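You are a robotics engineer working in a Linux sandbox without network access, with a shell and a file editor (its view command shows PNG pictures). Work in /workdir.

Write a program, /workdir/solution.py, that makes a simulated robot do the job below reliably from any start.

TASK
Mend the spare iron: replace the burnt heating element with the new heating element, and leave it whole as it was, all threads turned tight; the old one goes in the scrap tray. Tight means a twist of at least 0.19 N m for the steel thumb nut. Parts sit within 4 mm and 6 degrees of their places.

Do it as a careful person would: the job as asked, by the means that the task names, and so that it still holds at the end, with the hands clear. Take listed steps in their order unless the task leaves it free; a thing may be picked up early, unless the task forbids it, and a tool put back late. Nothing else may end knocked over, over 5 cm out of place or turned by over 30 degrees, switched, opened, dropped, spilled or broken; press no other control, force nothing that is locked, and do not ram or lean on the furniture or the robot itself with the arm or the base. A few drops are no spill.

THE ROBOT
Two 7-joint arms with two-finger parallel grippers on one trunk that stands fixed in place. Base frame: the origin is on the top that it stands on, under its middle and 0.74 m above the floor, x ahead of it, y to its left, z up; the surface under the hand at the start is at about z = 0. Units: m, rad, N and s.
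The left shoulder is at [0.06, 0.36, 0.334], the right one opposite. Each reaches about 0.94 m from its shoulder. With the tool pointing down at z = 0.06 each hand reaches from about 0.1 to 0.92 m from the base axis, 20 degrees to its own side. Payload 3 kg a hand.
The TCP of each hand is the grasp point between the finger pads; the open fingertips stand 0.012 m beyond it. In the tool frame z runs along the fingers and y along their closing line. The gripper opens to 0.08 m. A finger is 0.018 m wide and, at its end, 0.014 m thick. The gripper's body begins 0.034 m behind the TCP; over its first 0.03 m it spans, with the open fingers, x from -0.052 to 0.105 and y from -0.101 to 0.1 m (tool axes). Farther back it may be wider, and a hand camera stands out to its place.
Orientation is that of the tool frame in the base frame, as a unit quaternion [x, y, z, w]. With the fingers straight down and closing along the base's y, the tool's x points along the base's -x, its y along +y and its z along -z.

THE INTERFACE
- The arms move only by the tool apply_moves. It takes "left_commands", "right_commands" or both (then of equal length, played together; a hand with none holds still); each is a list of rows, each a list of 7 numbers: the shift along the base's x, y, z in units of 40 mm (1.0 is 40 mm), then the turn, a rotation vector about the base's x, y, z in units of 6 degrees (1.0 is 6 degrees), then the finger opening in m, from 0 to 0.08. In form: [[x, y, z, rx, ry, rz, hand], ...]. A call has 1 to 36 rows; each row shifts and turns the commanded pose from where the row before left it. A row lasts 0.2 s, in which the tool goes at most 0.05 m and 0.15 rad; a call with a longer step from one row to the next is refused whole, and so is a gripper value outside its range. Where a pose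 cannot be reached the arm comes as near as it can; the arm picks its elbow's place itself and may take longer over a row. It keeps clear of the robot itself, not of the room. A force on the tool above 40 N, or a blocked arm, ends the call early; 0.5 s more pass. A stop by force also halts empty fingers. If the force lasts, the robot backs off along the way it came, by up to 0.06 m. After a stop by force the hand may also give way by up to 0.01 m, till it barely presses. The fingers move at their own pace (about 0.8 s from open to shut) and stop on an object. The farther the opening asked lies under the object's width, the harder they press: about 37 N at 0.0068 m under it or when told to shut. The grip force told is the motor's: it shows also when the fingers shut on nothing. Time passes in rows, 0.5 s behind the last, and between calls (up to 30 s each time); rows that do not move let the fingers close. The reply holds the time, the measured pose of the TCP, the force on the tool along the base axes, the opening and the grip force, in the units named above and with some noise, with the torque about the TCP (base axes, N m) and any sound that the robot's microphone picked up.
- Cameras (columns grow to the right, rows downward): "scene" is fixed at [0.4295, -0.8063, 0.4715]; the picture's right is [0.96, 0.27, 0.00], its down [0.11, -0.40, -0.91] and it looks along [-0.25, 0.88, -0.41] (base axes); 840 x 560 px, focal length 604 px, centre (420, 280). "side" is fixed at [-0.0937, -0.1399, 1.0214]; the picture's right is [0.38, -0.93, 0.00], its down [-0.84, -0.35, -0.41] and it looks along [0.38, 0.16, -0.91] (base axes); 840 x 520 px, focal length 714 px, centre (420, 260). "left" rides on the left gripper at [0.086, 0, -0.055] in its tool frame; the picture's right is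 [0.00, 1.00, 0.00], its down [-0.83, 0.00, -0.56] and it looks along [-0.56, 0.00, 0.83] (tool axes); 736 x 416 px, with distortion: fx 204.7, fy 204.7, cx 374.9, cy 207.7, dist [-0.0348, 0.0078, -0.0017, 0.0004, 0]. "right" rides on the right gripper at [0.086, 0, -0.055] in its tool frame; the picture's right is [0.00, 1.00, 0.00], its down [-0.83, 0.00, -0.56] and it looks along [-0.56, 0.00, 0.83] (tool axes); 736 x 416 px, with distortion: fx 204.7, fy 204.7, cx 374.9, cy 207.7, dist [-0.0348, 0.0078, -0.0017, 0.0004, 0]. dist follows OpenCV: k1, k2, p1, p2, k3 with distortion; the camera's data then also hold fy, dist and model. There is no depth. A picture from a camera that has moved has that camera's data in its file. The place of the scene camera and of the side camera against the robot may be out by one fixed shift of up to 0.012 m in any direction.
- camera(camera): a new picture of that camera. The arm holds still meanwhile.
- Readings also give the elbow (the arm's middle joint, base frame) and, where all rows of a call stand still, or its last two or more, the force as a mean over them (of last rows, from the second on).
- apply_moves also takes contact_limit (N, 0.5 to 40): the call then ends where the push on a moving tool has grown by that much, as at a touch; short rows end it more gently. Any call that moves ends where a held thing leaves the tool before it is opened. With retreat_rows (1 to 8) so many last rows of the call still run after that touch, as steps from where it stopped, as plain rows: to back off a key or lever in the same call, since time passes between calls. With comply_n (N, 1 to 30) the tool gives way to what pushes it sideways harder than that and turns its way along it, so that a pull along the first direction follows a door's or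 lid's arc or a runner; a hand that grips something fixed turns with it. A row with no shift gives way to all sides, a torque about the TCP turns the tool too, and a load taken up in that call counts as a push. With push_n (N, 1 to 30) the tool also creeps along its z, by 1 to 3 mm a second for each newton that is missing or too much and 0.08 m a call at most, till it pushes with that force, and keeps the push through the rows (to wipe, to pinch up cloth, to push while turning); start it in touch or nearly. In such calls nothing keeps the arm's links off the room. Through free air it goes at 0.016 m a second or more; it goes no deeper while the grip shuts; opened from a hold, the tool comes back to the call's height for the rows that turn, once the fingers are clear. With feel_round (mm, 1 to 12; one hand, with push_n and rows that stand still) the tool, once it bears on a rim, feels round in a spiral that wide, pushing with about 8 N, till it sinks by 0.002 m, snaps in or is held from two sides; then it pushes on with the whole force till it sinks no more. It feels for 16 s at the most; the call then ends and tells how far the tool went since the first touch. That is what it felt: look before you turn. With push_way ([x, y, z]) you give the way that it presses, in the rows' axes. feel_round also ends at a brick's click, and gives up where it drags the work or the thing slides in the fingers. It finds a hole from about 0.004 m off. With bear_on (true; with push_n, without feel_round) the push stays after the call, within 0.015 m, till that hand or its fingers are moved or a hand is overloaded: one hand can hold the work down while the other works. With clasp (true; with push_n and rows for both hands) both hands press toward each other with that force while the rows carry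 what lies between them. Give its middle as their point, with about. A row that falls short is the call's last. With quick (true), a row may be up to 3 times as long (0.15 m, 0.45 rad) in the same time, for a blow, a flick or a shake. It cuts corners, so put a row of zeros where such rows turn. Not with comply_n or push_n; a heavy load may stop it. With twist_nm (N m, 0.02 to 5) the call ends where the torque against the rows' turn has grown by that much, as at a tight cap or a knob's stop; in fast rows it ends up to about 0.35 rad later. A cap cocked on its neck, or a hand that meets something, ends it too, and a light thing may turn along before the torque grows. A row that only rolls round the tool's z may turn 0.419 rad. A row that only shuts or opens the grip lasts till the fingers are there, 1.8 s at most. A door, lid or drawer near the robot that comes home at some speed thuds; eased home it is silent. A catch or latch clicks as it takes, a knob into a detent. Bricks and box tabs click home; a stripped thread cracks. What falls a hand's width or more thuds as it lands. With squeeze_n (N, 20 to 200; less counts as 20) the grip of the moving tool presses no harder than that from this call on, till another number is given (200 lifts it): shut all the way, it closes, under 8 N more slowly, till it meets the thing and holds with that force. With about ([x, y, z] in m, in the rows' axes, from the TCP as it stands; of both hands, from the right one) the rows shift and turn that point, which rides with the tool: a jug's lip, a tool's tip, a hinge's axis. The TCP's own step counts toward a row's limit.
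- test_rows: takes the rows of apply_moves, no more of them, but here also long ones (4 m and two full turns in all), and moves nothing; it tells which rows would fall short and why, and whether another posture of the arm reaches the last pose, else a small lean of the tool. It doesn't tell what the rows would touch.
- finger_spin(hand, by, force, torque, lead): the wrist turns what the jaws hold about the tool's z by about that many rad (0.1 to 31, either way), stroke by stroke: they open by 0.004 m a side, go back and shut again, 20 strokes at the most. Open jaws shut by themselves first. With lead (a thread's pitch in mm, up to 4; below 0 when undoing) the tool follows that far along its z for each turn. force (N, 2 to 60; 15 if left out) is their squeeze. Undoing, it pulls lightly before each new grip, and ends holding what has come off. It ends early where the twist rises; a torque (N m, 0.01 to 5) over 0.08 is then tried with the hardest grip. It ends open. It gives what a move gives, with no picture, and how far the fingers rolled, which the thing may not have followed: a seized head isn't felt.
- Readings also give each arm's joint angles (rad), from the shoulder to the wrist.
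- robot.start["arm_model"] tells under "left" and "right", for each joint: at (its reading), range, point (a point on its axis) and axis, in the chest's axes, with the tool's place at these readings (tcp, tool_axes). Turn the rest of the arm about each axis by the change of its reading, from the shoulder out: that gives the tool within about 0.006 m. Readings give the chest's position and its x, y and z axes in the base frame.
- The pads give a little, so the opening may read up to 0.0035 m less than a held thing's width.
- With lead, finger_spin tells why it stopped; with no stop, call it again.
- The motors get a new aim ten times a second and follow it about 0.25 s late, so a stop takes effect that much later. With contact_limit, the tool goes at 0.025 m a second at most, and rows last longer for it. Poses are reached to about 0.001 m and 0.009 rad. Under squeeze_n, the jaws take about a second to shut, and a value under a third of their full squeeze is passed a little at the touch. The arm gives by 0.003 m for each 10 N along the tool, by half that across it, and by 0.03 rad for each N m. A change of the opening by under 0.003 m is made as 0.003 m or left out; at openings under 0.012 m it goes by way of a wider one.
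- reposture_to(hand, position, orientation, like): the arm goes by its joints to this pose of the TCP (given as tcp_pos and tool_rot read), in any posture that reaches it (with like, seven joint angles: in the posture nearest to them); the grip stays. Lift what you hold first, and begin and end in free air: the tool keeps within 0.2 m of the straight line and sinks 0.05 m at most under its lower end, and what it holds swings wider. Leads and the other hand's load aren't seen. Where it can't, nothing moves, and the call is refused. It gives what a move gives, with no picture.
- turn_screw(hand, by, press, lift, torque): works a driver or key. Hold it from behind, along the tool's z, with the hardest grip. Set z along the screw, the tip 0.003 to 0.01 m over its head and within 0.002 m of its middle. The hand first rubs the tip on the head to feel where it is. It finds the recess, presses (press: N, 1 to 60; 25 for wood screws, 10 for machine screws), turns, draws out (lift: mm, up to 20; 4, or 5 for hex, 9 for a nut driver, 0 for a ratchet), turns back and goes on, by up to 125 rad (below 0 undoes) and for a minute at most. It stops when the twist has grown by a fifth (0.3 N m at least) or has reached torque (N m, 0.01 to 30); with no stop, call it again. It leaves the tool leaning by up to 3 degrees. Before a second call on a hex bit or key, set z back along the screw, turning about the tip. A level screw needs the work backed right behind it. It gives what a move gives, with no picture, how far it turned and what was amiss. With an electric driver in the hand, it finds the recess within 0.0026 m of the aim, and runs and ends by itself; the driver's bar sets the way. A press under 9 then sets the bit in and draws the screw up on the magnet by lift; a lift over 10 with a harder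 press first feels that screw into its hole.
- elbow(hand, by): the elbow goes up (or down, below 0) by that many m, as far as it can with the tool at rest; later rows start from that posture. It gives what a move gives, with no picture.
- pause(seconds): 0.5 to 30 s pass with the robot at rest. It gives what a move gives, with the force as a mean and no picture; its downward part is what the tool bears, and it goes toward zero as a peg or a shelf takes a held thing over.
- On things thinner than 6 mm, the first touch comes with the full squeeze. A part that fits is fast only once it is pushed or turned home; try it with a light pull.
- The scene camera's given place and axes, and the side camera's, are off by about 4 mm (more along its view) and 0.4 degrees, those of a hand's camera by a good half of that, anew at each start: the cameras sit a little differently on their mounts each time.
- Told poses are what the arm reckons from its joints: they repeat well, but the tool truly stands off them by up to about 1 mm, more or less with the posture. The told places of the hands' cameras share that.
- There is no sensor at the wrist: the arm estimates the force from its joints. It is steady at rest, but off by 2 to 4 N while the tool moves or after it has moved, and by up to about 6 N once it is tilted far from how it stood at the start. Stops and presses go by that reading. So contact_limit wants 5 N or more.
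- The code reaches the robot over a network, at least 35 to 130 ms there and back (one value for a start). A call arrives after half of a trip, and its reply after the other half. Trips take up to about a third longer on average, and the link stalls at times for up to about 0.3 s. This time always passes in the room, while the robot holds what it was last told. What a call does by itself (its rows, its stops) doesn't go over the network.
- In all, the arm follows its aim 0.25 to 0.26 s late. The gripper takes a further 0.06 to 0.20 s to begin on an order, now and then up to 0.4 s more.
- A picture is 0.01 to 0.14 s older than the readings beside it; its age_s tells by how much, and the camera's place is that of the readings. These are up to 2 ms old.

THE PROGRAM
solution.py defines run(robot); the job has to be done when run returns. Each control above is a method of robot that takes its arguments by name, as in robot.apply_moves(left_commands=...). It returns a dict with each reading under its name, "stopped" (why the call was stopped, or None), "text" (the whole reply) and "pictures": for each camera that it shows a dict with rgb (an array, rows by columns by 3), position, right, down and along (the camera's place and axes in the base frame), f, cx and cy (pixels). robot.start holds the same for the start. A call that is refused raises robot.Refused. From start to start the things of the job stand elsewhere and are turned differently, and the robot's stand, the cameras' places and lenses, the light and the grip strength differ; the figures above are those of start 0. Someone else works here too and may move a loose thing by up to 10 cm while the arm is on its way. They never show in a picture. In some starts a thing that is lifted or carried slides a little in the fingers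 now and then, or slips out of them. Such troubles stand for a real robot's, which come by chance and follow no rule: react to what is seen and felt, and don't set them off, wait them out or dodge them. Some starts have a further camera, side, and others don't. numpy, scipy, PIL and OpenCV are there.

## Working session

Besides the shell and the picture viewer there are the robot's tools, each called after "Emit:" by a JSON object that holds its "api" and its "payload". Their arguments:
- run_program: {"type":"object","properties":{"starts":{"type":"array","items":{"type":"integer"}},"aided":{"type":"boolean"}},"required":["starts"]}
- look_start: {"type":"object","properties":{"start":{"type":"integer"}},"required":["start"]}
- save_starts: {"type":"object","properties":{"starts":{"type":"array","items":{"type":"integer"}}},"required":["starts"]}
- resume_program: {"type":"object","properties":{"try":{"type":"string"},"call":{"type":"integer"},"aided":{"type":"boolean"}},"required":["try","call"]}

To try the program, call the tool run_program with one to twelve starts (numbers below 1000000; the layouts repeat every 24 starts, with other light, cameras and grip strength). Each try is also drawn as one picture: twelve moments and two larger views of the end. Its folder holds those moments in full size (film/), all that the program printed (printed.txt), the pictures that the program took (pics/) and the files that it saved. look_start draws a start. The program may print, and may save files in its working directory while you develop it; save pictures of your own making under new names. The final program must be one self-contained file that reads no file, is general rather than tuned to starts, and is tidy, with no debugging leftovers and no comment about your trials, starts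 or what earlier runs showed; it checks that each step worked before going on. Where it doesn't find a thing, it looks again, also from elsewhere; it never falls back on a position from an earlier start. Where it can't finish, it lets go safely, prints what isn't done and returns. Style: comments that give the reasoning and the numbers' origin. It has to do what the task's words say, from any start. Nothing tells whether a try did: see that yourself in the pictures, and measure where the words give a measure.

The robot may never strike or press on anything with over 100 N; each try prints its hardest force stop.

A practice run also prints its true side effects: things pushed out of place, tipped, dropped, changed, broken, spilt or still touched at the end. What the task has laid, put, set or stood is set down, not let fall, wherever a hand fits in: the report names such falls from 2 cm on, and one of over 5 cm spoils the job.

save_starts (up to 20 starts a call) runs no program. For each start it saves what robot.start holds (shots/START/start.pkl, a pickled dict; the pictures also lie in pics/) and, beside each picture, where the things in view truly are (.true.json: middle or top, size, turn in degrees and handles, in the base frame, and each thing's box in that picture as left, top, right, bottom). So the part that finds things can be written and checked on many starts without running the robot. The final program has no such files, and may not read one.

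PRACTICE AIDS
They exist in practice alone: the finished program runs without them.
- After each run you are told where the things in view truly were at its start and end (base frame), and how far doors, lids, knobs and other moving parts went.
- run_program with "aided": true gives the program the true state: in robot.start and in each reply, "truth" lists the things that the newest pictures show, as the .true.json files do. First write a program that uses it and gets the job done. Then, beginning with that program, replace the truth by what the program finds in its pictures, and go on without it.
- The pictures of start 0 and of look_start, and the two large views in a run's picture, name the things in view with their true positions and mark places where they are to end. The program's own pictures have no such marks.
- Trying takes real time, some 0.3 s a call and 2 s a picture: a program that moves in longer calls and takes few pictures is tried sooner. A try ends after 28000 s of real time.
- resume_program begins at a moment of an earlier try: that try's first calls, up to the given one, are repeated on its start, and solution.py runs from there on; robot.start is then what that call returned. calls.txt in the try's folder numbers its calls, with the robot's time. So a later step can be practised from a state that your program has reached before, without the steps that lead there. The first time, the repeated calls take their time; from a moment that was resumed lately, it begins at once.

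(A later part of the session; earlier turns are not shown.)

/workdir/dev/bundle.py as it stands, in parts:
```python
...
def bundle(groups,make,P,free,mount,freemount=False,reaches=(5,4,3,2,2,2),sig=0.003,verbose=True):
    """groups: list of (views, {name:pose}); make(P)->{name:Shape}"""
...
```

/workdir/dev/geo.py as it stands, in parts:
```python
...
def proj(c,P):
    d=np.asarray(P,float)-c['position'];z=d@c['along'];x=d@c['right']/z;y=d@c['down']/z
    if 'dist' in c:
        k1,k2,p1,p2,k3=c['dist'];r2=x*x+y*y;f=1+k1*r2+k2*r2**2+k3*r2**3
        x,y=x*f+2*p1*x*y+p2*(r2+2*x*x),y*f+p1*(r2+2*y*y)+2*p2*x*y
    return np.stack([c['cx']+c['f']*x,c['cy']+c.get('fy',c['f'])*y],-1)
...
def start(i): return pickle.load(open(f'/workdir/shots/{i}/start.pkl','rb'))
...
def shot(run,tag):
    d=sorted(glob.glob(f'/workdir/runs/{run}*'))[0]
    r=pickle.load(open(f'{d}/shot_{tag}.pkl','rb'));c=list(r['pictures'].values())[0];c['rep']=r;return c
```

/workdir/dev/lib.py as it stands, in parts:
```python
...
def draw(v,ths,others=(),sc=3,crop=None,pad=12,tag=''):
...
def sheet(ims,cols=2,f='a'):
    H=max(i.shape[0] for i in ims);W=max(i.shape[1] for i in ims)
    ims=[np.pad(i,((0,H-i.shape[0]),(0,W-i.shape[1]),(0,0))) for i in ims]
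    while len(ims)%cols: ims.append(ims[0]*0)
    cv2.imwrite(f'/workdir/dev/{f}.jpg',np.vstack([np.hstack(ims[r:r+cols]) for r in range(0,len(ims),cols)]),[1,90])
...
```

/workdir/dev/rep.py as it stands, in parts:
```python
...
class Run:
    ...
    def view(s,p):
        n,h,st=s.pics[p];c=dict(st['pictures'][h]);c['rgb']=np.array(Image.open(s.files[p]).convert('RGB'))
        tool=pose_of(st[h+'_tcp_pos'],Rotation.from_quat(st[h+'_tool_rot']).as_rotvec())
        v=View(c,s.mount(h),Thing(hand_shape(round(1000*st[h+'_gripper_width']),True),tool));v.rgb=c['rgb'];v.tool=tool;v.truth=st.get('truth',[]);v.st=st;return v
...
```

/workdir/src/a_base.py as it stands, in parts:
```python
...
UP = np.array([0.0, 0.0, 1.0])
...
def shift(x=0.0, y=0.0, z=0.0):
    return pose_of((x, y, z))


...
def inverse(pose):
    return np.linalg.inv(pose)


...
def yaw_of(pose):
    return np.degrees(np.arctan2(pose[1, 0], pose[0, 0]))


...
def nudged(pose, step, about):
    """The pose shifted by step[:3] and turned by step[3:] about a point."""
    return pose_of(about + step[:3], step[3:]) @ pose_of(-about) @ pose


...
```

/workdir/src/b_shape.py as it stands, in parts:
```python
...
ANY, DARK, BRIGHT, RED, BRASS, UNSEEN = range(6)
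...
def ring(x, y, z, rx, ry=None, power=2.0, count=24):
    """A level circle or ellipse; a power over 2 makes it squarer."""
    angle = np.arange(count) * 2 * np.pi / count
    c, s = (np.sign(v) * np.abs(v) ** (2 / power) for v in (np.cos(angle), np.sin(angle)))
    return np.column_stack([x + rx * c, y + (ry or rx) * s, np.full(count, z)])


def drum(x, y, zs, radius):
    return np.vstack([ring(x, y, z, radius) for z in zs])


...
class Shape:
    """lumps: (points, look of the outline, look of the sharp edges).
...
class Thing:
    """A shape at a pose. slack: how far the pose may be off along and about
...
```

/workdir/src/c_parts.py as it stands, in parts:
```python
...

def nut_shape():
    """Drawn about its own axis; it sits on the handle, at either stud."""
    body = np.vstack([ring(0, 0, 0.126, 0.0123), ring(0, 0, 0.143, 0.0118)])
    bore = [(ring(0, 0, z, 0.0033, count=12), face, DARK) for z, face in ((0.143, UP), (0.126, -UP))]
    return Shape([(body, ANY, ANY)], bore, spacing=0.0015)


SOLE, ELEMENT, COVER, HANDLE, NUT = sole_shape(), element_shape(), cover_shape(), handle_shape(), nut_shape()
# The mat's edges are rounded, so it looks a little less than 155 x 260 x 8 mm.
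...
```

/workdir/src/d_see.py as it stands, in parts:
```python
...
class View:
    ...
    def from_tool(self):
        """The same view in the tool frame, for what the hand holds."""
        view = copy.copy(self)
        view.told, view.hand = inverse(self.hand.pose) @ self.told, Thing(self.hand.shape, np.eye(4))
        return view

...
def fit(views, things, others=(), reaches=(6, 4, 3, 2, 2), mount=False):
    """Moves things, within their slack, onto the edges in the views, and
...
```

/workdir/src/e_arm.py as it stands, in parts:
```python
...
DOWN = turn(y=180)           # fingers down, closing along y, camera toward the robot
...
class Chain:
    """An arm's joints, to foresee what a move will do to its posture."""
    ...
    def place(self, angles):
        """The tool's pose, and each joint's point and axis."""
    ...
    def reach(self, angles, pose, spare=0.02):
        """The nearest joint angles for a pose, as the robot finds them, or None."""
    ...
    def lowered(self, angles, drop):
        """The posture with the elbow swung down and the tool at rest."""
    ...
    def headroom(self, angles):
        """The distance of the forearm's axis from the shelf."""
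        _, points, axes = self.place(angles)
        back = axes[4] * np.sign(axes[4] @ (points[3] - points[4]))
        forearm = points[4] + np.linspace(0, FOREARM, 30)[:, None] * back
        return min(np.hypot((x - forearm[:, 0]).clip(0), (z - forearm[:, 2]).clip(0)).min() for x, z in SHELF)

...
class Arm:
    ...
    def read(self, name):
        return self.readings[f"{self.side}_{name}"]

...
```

View /workdir/dev/a.jpg

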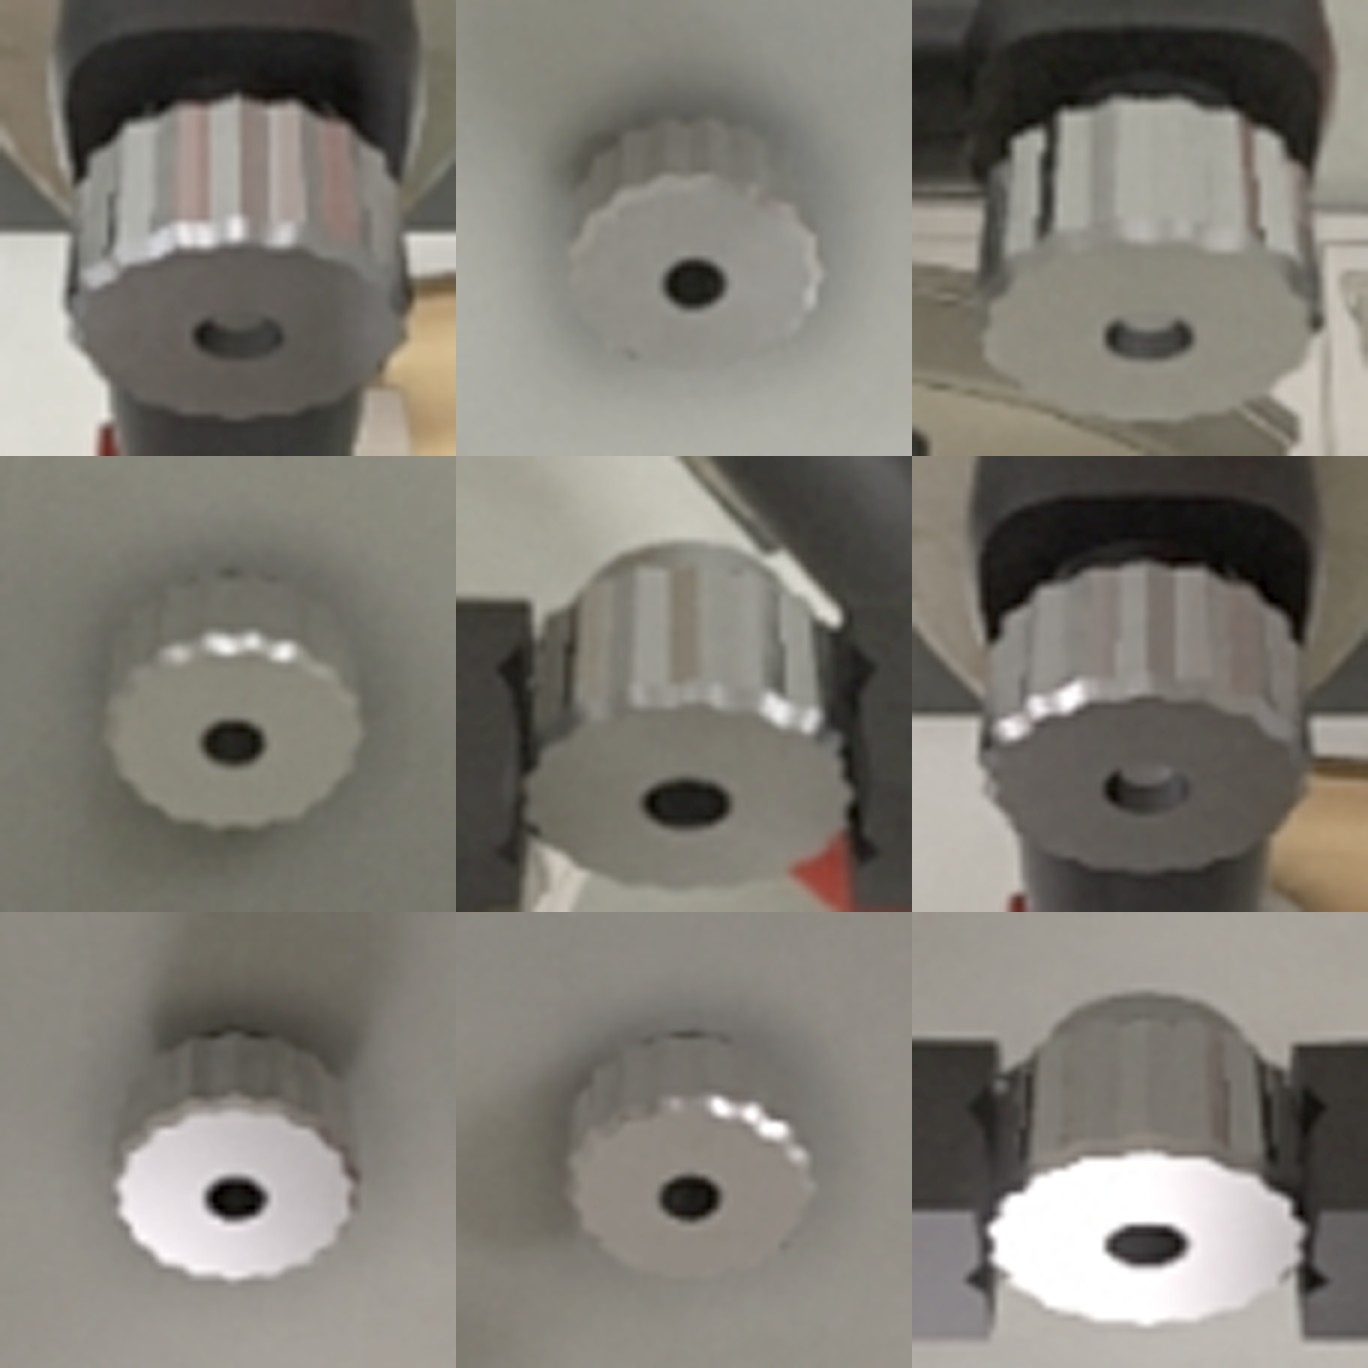

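```bash
cd /workdir/dev; cat > t11.py <<'E'
from rep import *
from bundle import bundle
G=shift(z=0.141)@DOWN
def make(P):
    head=np.vstack([ring(0,0,P['zh'],P['rb']),ring(0,0,0.1422,P['rs']),ring(0,0,0.143,P['rt'])])
    collar=drum(0,0,(0.126,P['zh']+0.001),P['rc'])
    return {'n':Shape([(head,ANY,UNSEEN),(collar,ANY,UNSEEN)],[(ring(0,0,0.143,P['b'],count=12),UP,DARK),(ring(0,0,0.143,P['rt']),UP,ANY)][:2],spacing=0.0015)}
def make(P):
    head=np.vstack([ring(0,0,P['zh'],P['rb']),ring(0,0,0.143,P['rt'])])
    collar=drum(0,0,(0.126,P['zh']+0.001),P['rc'])
    return {'n':Shape([(head,ANY,ANY),(collar,ANY,UNSEEN)],[(ring(0,0,0.143,P['b'],count=12),UP,DARK)],spacing=0.0015)}
P=dict(zh=0.1305,rb=0.0123,rt=0.012,rc=0.0098,b=0.0032)
groups=[]
for run,sets,hand in(('020_start5',[(9,10,11),(15,)],[12,13,14]),('020_start11',[(9,10,11),(15,),(16,17,18)],[12,13,14,19,20]),('020_start12',[(9,10,11),(15,),(16,17,18),(22,)],[12,13,14,19,20,21])):
    R=Run(run)
    for ps in sets:
        vs=[R.view(p) for p in ps];v=vs[-1]
        c=min([t for t in v.truth if 'nut' in t['name']],key=lambda t:np.linalg.norm(t['centre']-v.tool[:3,3]))['centre']
        groups.append((vs,{'n':shift(c[0],c[1],0 if c[2]>.1 else -0.126)},np.r_[.002,.002,.0001,1e-4,1e-4,1e-4],None))
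    for p in hand:
        groups.append(([R.view(p).from_tool()],{'n':inverse(G)},np.r_[.001,.0003,.0005,.005,.02,1e-4],np.zeros(3)))
for it in range(4):
    S=make(P)['n'];gs=[];ms=[]
    for vs,po,sl,pv in groups:
        t=Thing(S,po['n'],sl,pv);fit(vs,[t],reaches=(3,2,2));gs.append((vs,{'n':t.pose},t));ms.append(round(t.match,2))
    P=bundle([g[:2] for g in gs],make,P,list(P),np.zeros(6),reaches=(3,2,2),sig=0.001)
print(ms)
S=make(P)['n']
sheet([draw(g[0][-1],[Thing(S,g[1]['n'])],sc=330,pad=6) for g in gs[:16]],4)
E
python3 t11.py
```

```text
zh=131.6(0.1) rb=12.7(0.0) rt=11.8(0.0) rc=9.3(0.0) b=3.2(0.0)
mount [0. 0. 0.] [0. 0. 0.] rms 0.258 inl 0.51
zh=131.8(0.0) rb=12.8(0.0) rt=11.8(0.0) rc=9.3(0.0) b=3.2(0.0)
mount [0. 0. 0.] [0. 0. 0.] rms 0.237 inl 0.57
zh=131.8(0.1) rb=12.8(0.0) rt=11.8(0.0) rc=9.2(0.0) b=3.2(0.0)
mount [0. 0. 0.] [0. 0. 0.] rms 0.236 inl 0.57
zh=131.8(0.1) rb=12.8(0.0) rt=11.8(0.0) rc=9.2(0.0) b=3.2(0.0)
mount [0. 0. 0.] [0. 0. 0.] rms 0.236 inl 0.57
[np.float64(0.8), np.float64(0.65), np.float64(0.77), np.float64(0.73), np.float64(0.65), np.float64(0.83), np.float64(0.69), np.float64(0.78), np.float64(0.78), np.float64(0.68), np.float64(0.82), np.float64(0.83), np.float64(0.8), np.float64(0.8), np.float64(0.85), np.float64(0.78), np.float64(0.69), np.float64(0.77), np.float64(0.84), np.float64(0.82), np.float64(0.84), np.float64(0.85), np.float64(0.86)]
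```

View /workdir/dev/a.jpg

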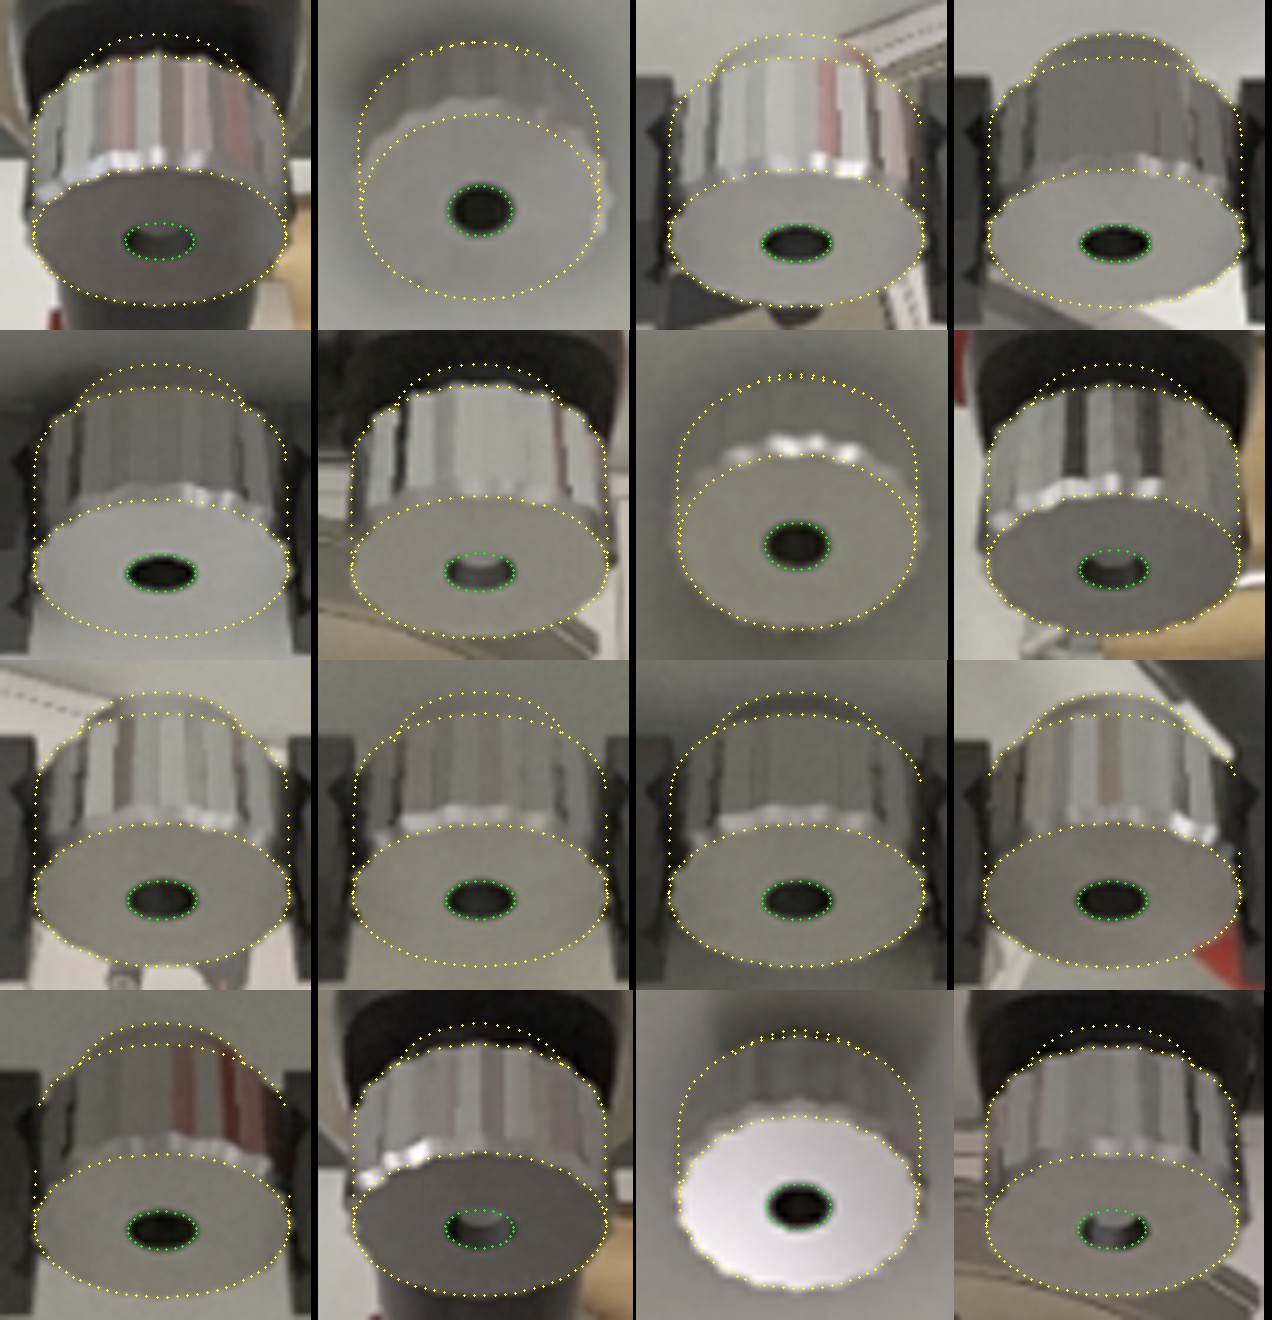

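```bash
cd /workdir && python3 - <<'E'
s=open('src/c_parts.py').read()
i=s.index('def nut_shape');j=s.index('SOLE, ELEMENT, COVER')
s=s[:i]+'''def nut_shape():
    """A fluted head on a collar, drawn about its own axis at the height of its seat."""
    head = np.vstack([ring(0, 0, 0.1318, 0.0128), ring(0, 0, 0.143, 0.0118)])
    bore = [(ring(0, 0, z, 0.0032, count=12), face, DARK) for z, face in ((0.143, UP), (0.126, -UP))]
    return Shape([(head, ANY, ANY), (drum(0, 0, (0.126, 0.133), 0.0092), ANY, ANY)], bore, spacing=0.0015)


'''+s[j:]
open('src/c_parts.py','w').write(s)
E
cd dev; cat > t12.py <<'E'
from rep import *
R=Run('020_start0');ch={h:Chain(R.start['arm_model'][h],np.array(R.start['chest position'])) for h in('left','right')}
st=R.reads[-1]
for h in ch:
    T,P,A=ch[h].place(np.array(st[h+'_joint angles']));print(h,st[h+'_joint angles'],'\n',P.round(3),T[:3,3].round(3),yaw_of(T@DOWN))
print(R.log[-1][2]['text'][:600])
R=Run('020_start12');c=Chain(R.start['arm_model']['left'],np.array(R.start['chest position']))
prev=R.start
for n,((name,k,r),st) in enumerate(zip(R.log,R.reads)):
    q=np.array(st['left_joint angles'])
    if name=='apply_moves' and 'left_commands' in k and len(k['left_commands'])>8 and not r['stopped']:
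        p=np.array(prev['left_joint angles']);T=c.place(p)[0]
        for row in k['left_commands']:
            row=np.array(row);T=nudged(T,np.r_[row[:3]*.04,np.radians(row[3:6]*6)],T[:3,3]);p=c.reach(p,T,0) if p is not None else None
        print(n+1,np.round(st['left_tcp_pos'],2),q.round(2),'pred err',None if p is None else (p-q).round(2),'head',round(c.headroom(q)*1000))
    if name in('elbow',):
        p=c.lowered(np.array(prev['left_joint angles']),-k['by']);print(n+1,'ELBOW',k['by'],np.round(np.array(st['left_elbow'])-prev['left_elbow'],3),q.round(2),'pred err',(p-q).round(2),'head',round(c.headroom(np.array(prev['left_joint angles']))*1000),round(c.headroom(q)*1000))
    if name=='finger_spin': print(n+1,'spin',q.round(2))
    prev=st
E
python3 t12.py
```

```text
left [0.218, 0.674, 1.204, 1.873, -0.71, 1.107, 0.808] 
 [[ 0.06   0.36   0.334]
 [ 0.06   0.36   0.334]
 [ 0.252  0.317  0.581]
 [ 0.258  0.237  0.562]
 [ 0.265 -0.138  0.447]
 [ 0.265 -0.138  0.447]
 [ 0.254 -0.226  0.34 ]] [ 0.254 -0.226  0.24 ] -50.98172196700072
right [-0.668, -0.792, -0.426, 2.803, -0.34, 1.11, 0.229] 
 [[ 0.06  -0.36   0.334]
 [ 0.06  -0.36   0.334]
 [-0.117 -0.221  0.556]
 [-0.096 -0.28   0.609]
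 [ 0.141 -0.576  0.507]
 [ 0.141 -0.576  0.507]
 [ 0.201 -0.64   0.4  ]] [ 0.2  -0.64  0.3 ] -60.09687263264815
t: 56.2
left_tcp_pos: [0.2544, -0.2259, 0.2406]
left_tool_rot: [0.43, 0.903, -0.001, 0.002]
left_contact_force: [0.9, 0.0, 1.0]
left_moment: [-0.28, 0.12, -0.14]
left_gripper_width: 0.0419
left_finger_force: 0.1
left_joint angles: [0.218, 0.674, 1.204, 1.873, -0.71, 1.107, 0.808]
left_elbow: [0.2578, 0.2371, 0.5619]
left hand out of reach, approached as far as the arm can: row 3 (row 3: the arm would meet the other arm; short by 0.003 m and 0.052 rad)
right_tcp_pos: [0.2004, -0.6397, 0.3]
right_tool_rot: [0.5, 0.866, -0.001, -0.003]
right_contact_force: [-0.8, 0.8, -0.7]
right_moment: [-0.12, 
5 [ 0.29 -0.05  0.27] [ 0.58 -0.17  0.47  2.41  0.1   0.88  0.99] pred err [ 0.01 -0.   -0.01  0.    0.   -0.   -0.  ] head 116
8 [ 0.24 -0.05  0.19] [ 0.61 -0.08  0.56  2.57  0.07  0.64  1.11] pred err [ 0.  0. -0. -0.  0.  0. -0.] head 124
10 [ 0.24 -0.05  0.19] [ 0.69 -0.07  0.48  2.56  0.06  0.65 -0.45] pred err [ 0.01 -0.   -0.    0.   -0.   -0.01  0.  ] head 121
12 [ 0.24 -0.05  0.19] [ 0.76 -0.08  0.41  2.57  0.05  0.64 -2.02] pred err [ 0.    0.   -0.   -0.   -0.01  0.01  0.01] head 121
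14 [ 0.24 -0.05  0.26] [ 0.62 -0.25  0.54  2.51  0.17  0.85 -0.74] pred err [-0.01  0.    0.01 -0.   -0.    0.   -0.  ] head 152
15 [ 0.24 -0.05  0.26] [ 0.39 -0.29  0.77  2.5   0.27  0.87  0.96] pred err [-0.01 -0.    0.01 -0.   -0.    0.   -0.  ] head 169
18 ELBOW -0.03 [-0.063 -0.032 -0.023] [ 0.01 -0.48  1.13  2.48  0.55  0.95  0.76] pred err [-0.06 -0.06  0.05 -0.01  0.07  0.03 -0.05] head 169 212
19 [ 0.26 -0.25  0.24] [ 0.46  0.55  0.92  1.8  -0.51  1.04  1.05] pred err [-1.53 -1.12  1.28 -0.    1.03  0.01 -0.64] head 55
22 ELBOW -0.03 [ 0.044  0.01  -0.029] [ 0.29  0.74  1.18  1.77 -0.76  1.16  1.18] pred err [-0.01  0.03  0.03 -0.   -0.03  0.02  0.02] head 57 93
23 [0.23 0.01 0.23] [-0.78  0.91  1.9   2.62 -0.95  1.16  0.25] pred err [-0.01 -0.01  0.01  0.    0.01 -0.01 -0.01] head 101
28 [0.23 0.01 0.14] [-0.62  0.83  1.58  2.65 -1.15  0.94  0.33] pred err [-0.    0.01  0.    0.   -0.    0.    0.  ] head 118
30 spin [-0.85  0.22  1.87  2.74 -0.42  0.51  1.77]
31 spin [-0.9   0.21  1.93  2.74 -0.4   0.5   1.78]
32 spin [-0.93  0.24  1.96  2.73 -0.44  0.54  1.82]
34 ELBOW -0.03 [ 0.065  0.036 -0.027] [-0.72  0.46  1.71  2.7  -0.79  0.67  2.06] pred err [ 0.02  0.05 -0.02 -0.01 -0.06  0.03  0.04] head 42 36
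37 [0.31 0.25 0.18] [-1.94  0.96  2.09  3.02 -0.98  1.03 -0.43] pred err [ 0.18  0.33 -0.2  -0.03 -0.22  0.32  0.14] head 169
38 [0.37 0.46 0.15] [-2.26  1.05  1.73  2.83 -1.24  1.14 -2.62] pred err [ 0.04  0.24 -0.04 -0.02 -0.11  0.22  0.05] head 263
42 [0.37 0.46 0.02] [-1.98  1.13  1.19  2.73 -1.72  1.03 -2.44] pred err [ 0. -0. -0.  0. -0.  0.  0.] head 322
50 [0.33 0.29 0.23] [-2.01  1.17  2.15  2.93 -0.92  1.31 -1.23] pred err [-0.2  -0.19  0.18  0.03  0.19 -0.19 -0.16] head 210
51 [ 0.25 -0.04  0.23] [-1.32  0.21  2.45  2.54 -0.19  0.78  1.  ] pred err [-0.13 -0.02  0.13 -0.    0.05 -0.01 -0.03] head 77
57 [ 0.24 -0.09  0.14] [-1.23 -0.19  2.46  2.45  0.23  0.56  1.03] pred err [-0.01  0.    0.01  0.   -0.01 -0.    0.01] head 141
60 spin [-0.57 -0.64  1.81  2.39  0.92  0.83  1.8 ]
61 spin [-0.53 -0.74  1.76  2.38  1.02  0.89  1.75]
62 spin [-0.5  -0.77  1.73  2.38  1.02  0.93  1.75]
66 [0.37 0.22 0.18] [-0.48 -0.62  1.05  2.85  0.79  0.8   0.82] pred err [ 0.  0. -0.  0. -0. -0.  0.] head 192
67 ELBOW -0.1 [-0.038 -0.092 -0.09 ] [-0.71 -1.    1.29  2.81  1.12  1.11  0.59] pred err [-0.02 -0.04  0.02 -0.01  0.03  0.04 -0.02] head 192 251
68 [0.45 0.4  0.06] [-1.83 -0.64  1.97  2.64  1.26  0.62 -0.18] pred err [-0.02  0.02  0.01  0.   -0.02 -0.02  0.01] head 111
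71 [0.45 0.4  0.02] [-1.99 -0.74  2.16  2.57  1.45  0.6  -0.31] pred err [-0.    0.    0.01 -0.   -0.01 -0.01  0.01] head 151
79 [0.36 0.22 0.2 ] [-0.68 -1.08  1.22  2.82  1.09  1.21  0.75] pred err [ 0.01  0.01 -0.01  0.   -0.01 -0.01  0.  ] head 251
80 [ 0.23 -0.04  0.2 ] [-0.3  -0.96  1.44  2.49  1.08  1.17  1.97] pred err [-0.05 -0.29 -0.02 -0.02  0.18  0.25 -0.08] head 295
85 [ 0.23 -0.04  0.11] [-0.48 -0.83  1.75  2.5   1.19  0.9   1.94] pred err [ 0.01 -0.07 -0.02 -0.01  0.04  0.06 -0.02] head 342
89 [ 0.23 -0.04  0.22] [-0.25 -0.83  1.38  2.49  0.94  1.11  2.05] pred err [-0.   -0.01 -0.    0.    0.01  0.   -0.01] head 273
91 [0.35 0.29 0.22] [-0.78 -1.2   1.12  2.88  1.05  1.32 -0.13] pred err [-0.02 -0.05  0.02 -0.    0.03  0.05 -0.02] head 246
92 [0.51 0.33 0.11] [-1.63 -0.72  1.82  2.49  1.1   0.8  -0.67] pred err [ 0.02 -0.1  -0.03 -0.01  0.07  0.08 -0.04] head 112
95 [0.51 0.33 0.07] [-1.76 -0.78  1.99  2.45  1.22  0.75 -0.73] pred err [ 0.    0.   -0.    0.    0.01 -0.01 -0.01] head 139
103 [0.4  0.07 0.16] [-0.87 -0.71  1.63  2.5   0.99  0.89 -0.55] pred err [ 0.    0.02  0.    0.   -0.02 -0.02  0.01] head 212
104 [ 0.23 -0.04  0.16] [-0.37 -0.72  1.6   2.53  1.    0.89 -0.5 ] pred err [ 0. -0. -0.  0.  0.  0. -0.] head 303
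109 [ 0.23 -0.04  0.07] [-0.66 -0.74  1.99  2.49  1.21  0.72 -0.62] pred err [ 0.01 -0.02 -0.01 -0.    0.01  0.01 -0.  ] head 334
112 [ 0.23 -0.04  0.21] [-0.22 -0.7   1.39  2.52  0.87  0.98 -0.43] pred err [-0. -0.  0. -0.  0.  0. -0.] head 271
114 ELBOW -0.03 [-0.023 -0.013 -0.024] [-0.26 -0.81  1.41  2.5   0.96  1.07 -0.49] pred err [-0.01 -0.05  0.   -0.    0.03  0.03 -0.02] head 271 281
115 [0.48 0.18 0.21] [-0.92 -0.31  1.34  2.49  0.45  0.78 -1.67] pred err [-0.01 -0.01  0.01 -0.   -0.    0.01 -0.  ] head 84
116 ELBOW -0.03 [-0.024 -0.062 -0.03 ] [-1.03 -0.54  1.44  2.46  0.72  0.9  -1.86] pred err [-0.01 -0.03  0.01 -0.    0.03  0.02 -0.02] head 84 119
120 [0.48 0.18 0.05] [-1.62 -0.65  2.17  2.43  1.08  0.6  -2.08] pred err [-0.  0.  0. -0. -0.  0. -0.] head 125
128 [0.35 0.1  0.18] [-0.75 -0.75  1.43  2.54  0.94  1.21 -0.78] pred err [ 0.    0.01 -0.    0.   -0.01 -0.01  0.  ] head 206
129 [0.25 0.04 0.14] [-0.64 -0.87  1.58  2.54  1.17  1.39  0.08] pred err [ 0. -0. -0.  0. -0.  0. -0.] head 277
138 [0.25 0.04 0.19] [-0.55 -0.85  1.41  2.53  1.06  1.47  0.14] pred err [-0. -0.  0. -0.  0.  0. -0.] head 245
140 [0.36 0.33 0.19] [-1.04 -0.71  1.23  2.71  0.6   1.24 -0.59] pred err [ 0.   -0.   -0.01  0.    0.    0.01 -0.  ] head 145
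144 [0.36 0.33 0.04] [-1.68 -0.62  2.04  2.69  0.87  0.82 -0.67] pred err [ 0.  0. -0.  0.  0. -0. -0.] head 115
151 [0.29 0.11 0.19] [-0.35 -0.78  1.2   2.74  0.9   1.16 -0.86] pred err [ 0.01  0.02 -0.01 -0.   -0.01 -0.01  0.01] head 241
152 [ 0.23 -0.05  0.19] [-0.31 -0.71  1.5   2.5   0.92  0.96 -1.05] pred err [-0. -0. -0. -0. -0.  0. -0.] head 285
154 [ 0.24 -0.05  0.19] [-0.34 -0.94  1.49  2.47  1.09  1.14  0.42] pred err [-0.   -0.06 -0.   -0.    0.04  0.04 -0.03] head 305
157 [ 0.25 -0.25  0.12] [0.96 0.54 0.27 1.94 0.41 0.61 1.44] pred err [-1.95 -1.55  1.7  -0.09  1.04  0.65 -0.45] head 88
162 [ 0.25 -0.25  0.04] [0.97 0.74 0.26 1.88 0.42 0.51 1.4 ] pred err [ 0.    0.   -0.   -0.   -0.    0.01  0.  ] head 137
167 ELBOW -0.06 [ 0.115  0.059 -0.056] [ 0.36  0.91  0.89  1.9  -0.48  0.61  2.01] pred err [-0.02  0.03  0.03 -0.01 -0.06  0.02  0.03] head 106 172
168 [ 0.25 -0.04  0.19] [-0.58  0.25  1.59  2.48  0.13  0.82  1.09] pred err [ 0.    0.39 -0.03 -0.01 -0.52  0.05  0.38] head 26
169 ELBOW -0.03 [ 0.058  0.037 -0.026] [-0.58  0.48  1.57  2.48 -0.18  0.82  1.31] pred err [ 0.    0.05 -0.   -0.   -0.07  0.01  0.06] head 26 35
173 [0.25 0.04 0.07] [-0.33  0.56  1.1   2.62 -0.43  0.58  1.17] pred err [ 0.01  0.   -0.01 -0.    0.01  0.   -0.  ] head 94
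174 [0.25 0.04 0.05] [-0.28  0.58  1.03  2.61 -0.46  0.56  1.18] pred err [-0.  0.  0. -0. -0.  0.  0.] head 103
180 ELBOW -0.06 [ 0.054  0.063 -0.063] [-0.57  0.82  1.29  2.59 -0.78  0.8   1.44] pred err [ 0. -0. -0. -0.  0. -0. -0.] head 77 147
181 [ 0.24 -0.02  0.19] [-0.62  0.9   1.67  2.53 -0.9   1.06  0.79] pred err [-0.01  0.01  0.    0.01 -0.01 -0.    0.01] head 121
184 ELBOW -0.03 [ 0.019  0.005 -0.028] [-0.46  1.03  1.66  2.47 -1.15  1.2   0.39] pred err [ 0.    0.02  0.   -0.   -0.01  0.02  0.01] head 128 160
185 [ 0.23 -0.05  0.19] [-0.48  0.77  1.64  2.49 -0.97  1.    1.85] pred err [-0.   -0.01  0.    0.    0.01 -0.01 -0.  ] head 89
188 [0.48 0.18 0.19] [-1.16  1.21  1.66  2.41 -1.26  1.36 -0.52] pred err [-0.    0.   -0.    0.01  0.   -0.    0.  ] head 216
200 [0.32 0.04 0.21] [-0.86  1.03  1.77  2.55 -1.1   1.23  0.44] pred err [-0.  0. -0.  0.  0. -0.  0.] head 147
204 [ 0.23 -0.04  0.17] [-0.47  0.88  1.58  2.52 -1.11  1.02  0.97] pred err [ 0.   -0.01 -0.   -0.    0.01  0.   -0.  ] head 126
205 [ 0.23 -0.04  0.16] [-0.45  0.87  1.55  2.51 -1.13  1.01  0.98] pred err [-0.  0.  0. -0. -0.  0.  0.] head 128
206 [ 0.23 -0.04  0.07] [-0.25  0.92  1.25  2.47 -1.35  0.89  1.08] pred err [ 0.   -0.01 -0.01  0.    0.   -0.01 -0.  ] head 177
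211 [ 0.23 -0.05  0.19] [-0.46  0.97  1.65  2.47 -1.12  1.16  0.37] pred err [-0.   -0.01 -0.    0.    0.01 -0.01 -0.01] head 143
213 ELBOW -0.03 [ 0.018  0.005 -0.031] [-0.44  1.09  1.66  2.46 -1.19  1.26  0.4 ] pred err [ 0.    0.02  0.   -0.   -0.01  0.02  0.01] head 143 177
214 [ 0.23 -0.05  0.19] [-0.48  0.85  1.65  2.48 -1.03  1.06  1.89] pred err [ 0. -0. -0. -0.  0. -0. -0.] head 109
217 [0.4  0.18 0.19] [-1.27  1.32  1.75  2.64 -1.3   1.43 -0.55] pred err [-0.   -0.01  0.    0.    0.01 -0.    0.  ] head 245
218 [0.51 0.32 0.15] [-1.48  1.4   1.6   2.44 -1.44  1.46 -2.18] pred err [ 0.    0.08  0.02 -0.   -0.04  0.07 -0.  ] head 292
229 [0.38 0.15 0.22] [-1.24  1.21  1.85  2.64 -1.16  1.38 -0.99] pred err [-0.01 -0.01  0.    0.    0.   -0.01  0.  ] head 196
230 [ 0.23 -0.04  0.22] [-0.58  0.82  1.77  2.5  -0.95  1.08  0.27] pred err [ 0.01  0.01 -0.   -0.   -0.01  0.01  0.  ] head 89
234 [ 0.23 -0.04  0.2 ] [-0.54  0.81  1.69  2.51 -1.    1.04  0.3 ] pred err [ 0.  0.  0. -0.  0.  0.  0.] head 96
241 [ 0.23 -0.04  0.2 ] [-0.55  0.8   1.7   2.52 -0.98  1.03  0.29] pred err [ 0.01  0.   -0.   -0.    0.    0.    0.  ] head 92
248 [ 0.23 -0.04  0.2 ] [-0.53  0.79  1.69  2.5  -0.98  1.03  0.29] pred err [-0.  0.  0. -0.  0.  0. -0.] head 91
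255 [ 0.24 -0.04  0.2 ] [-0.54  0.79  1.69  2.5  -0.96  1.03  0.27] pred err [ 0.   -0.    0.    0.   -0.   -0.    0.01] head 90
258 [ 0.24 -0.04  0.22] [-0.59  0.78  1.77  2.5  -0.91  1.06  0.26] pred err [ 0.    0.01  0.   -0.   -0.01  0.01 -0.  ] head 79
262 [ 0.23 -0.04  0.2 ] [-0.55  0.77  1.7   2.52 -0.96  1.01  0.28] pred err [ 0. -0. -0. -0. -0.  0.  0.] head 84
265 [ 0.23 -0.04  0.22] [-0.6   0.76  1.78  2.51 -0.91  1.05  0.26] pred err [ 0.    0.01 -0.   -0.   -0.01  0.01  0.  ] head 74
271 ELBOW -0.03 [ 0.024  0.008 -0.025] [-0.55  0.86  1.71  2.52 -1.02  1.08  0.32] pred err [ 0.01  0.05 -0.   -0.01 -0.04  0.04  0.02] head 77 105
```

```bash
cd /workdir/dev; cat > t13.py <<'E'
from lib import *
from geo import proj
ims=[]
for i in range(24):
    s=start(i)
    for n in('scene','side'):
        if n not in s['pictures']: continue
        c=s['pictures'][n];P=np.array([[0,0,z] for z in np.arange(0,1.0,.1)]);u=proj(c,P);ok=(u[:,0]>0)&(u[:,0]<840)&(u[:,1]>0)&(u[:,1]<520)&((P-c['position'])@c['along']>0)
        print(i,n,np.round(c['position'],2),ok.sum()) if ok.sum()>=5 else 0
        if ok.sum()>=6 and len(ims)<6:
            im=c['rgb'][:520,:,::-1].copy()
            for p,q in zip(P,u): cv2.circle(im,tuple(q.astype(int)),3,(0,0,255),-1);cv2.putText(im,f'{p[2]:.1f}',tuple(q.astype(int)+[5,0]),0,.4,(0,255,255))
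            cv2.putText(im,f'{i} {n}',(5,15),0,.6,(0,255,0));ims.append(im)
sheet(ims,2)
E
python3 t13.py
```

```text
0 scene [ 0.43 -0.81  0.47] 5
0 side [-0.09 -0.14  1.02] 9
1 scene [-0.36  0.53  0.5 ] 5
1 side [-0.01 -0.69  0.8 ] 5
2 scene [0.05 0.85 0.38] 5
2 side [ 0.08 -0.68  0.76] 6
3 scene [0.53 0.67 0.53] 5
3 side [-0.13  0.31  0.92] 8
4 scene [-0.09  0.01  0.88] 9
4 side [0.31 0.71 0.65] 5
5 side [0.19 0.92 0.88] 6
6 side [-0.01 -0.77  1.06] 7
7 scene [ 0.03 -0.95  0.43] 5
7 side [-0.61  0.59  0.8 ] 7
8 scene [ 0.43 -0.93  0.46] 5
8 side [-0.03 -0.05  1.1 ] 10
9 scene [0.46 0.72 0.52] 5
9 side [-0.07 -0.11  0.99] 9
10 scene [0.24 0.77 0.55] 5
10 side [-0.07 -0.23  1.01] 8
11 scene [-0.36  0.55  0.48] 5
11 side [-0.08 -0.02  1.05] 10
12 scene [ 0.04 -0.89  0.35] 5
12 side [-0.31  0.42  0.81] 6
13 scene [ 0.3  -0.8   0.55] 5
13 side [-0.1  -0.16  1.  ] 9
14 scene [ 0.07 -0.87  0.38] 5
14 side [0.21 0.62 0.79] 6
15 scene [-0.34  0.62  0.37] 5
15 side [ 0.03 -0.67  0.69] 6
16 scene [0.   1.12 0.62] 6
17 scene [ 0.18 -0.81  0.41] 5
17 side [ 0.04 -0.13  1.03] 9
18 scene [-0.17  1.17  0.46] 6
18 side [ 0.1  -0.7   0.64] 6
19 scene [ 0.43 -0.76  0.51] 5
19 side [-0.15 -0.88  0.94] 7
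20 scene [ 0.09 -0.87  0.53] 5
20 side [-0.19  0.39  0.77] 6
21 scene [0.5  0.75 0.45] 5
21 side [-0.14 -0.38  0.82] 7
22 scene [-0.01 -0.93  0.42] 5
22 side [-0.14 -0.85  1.13] 7
23 scene [ 0.52 -0.8   0.54] 5
23 side [ 0.03 -0.08  1.04] 9
```

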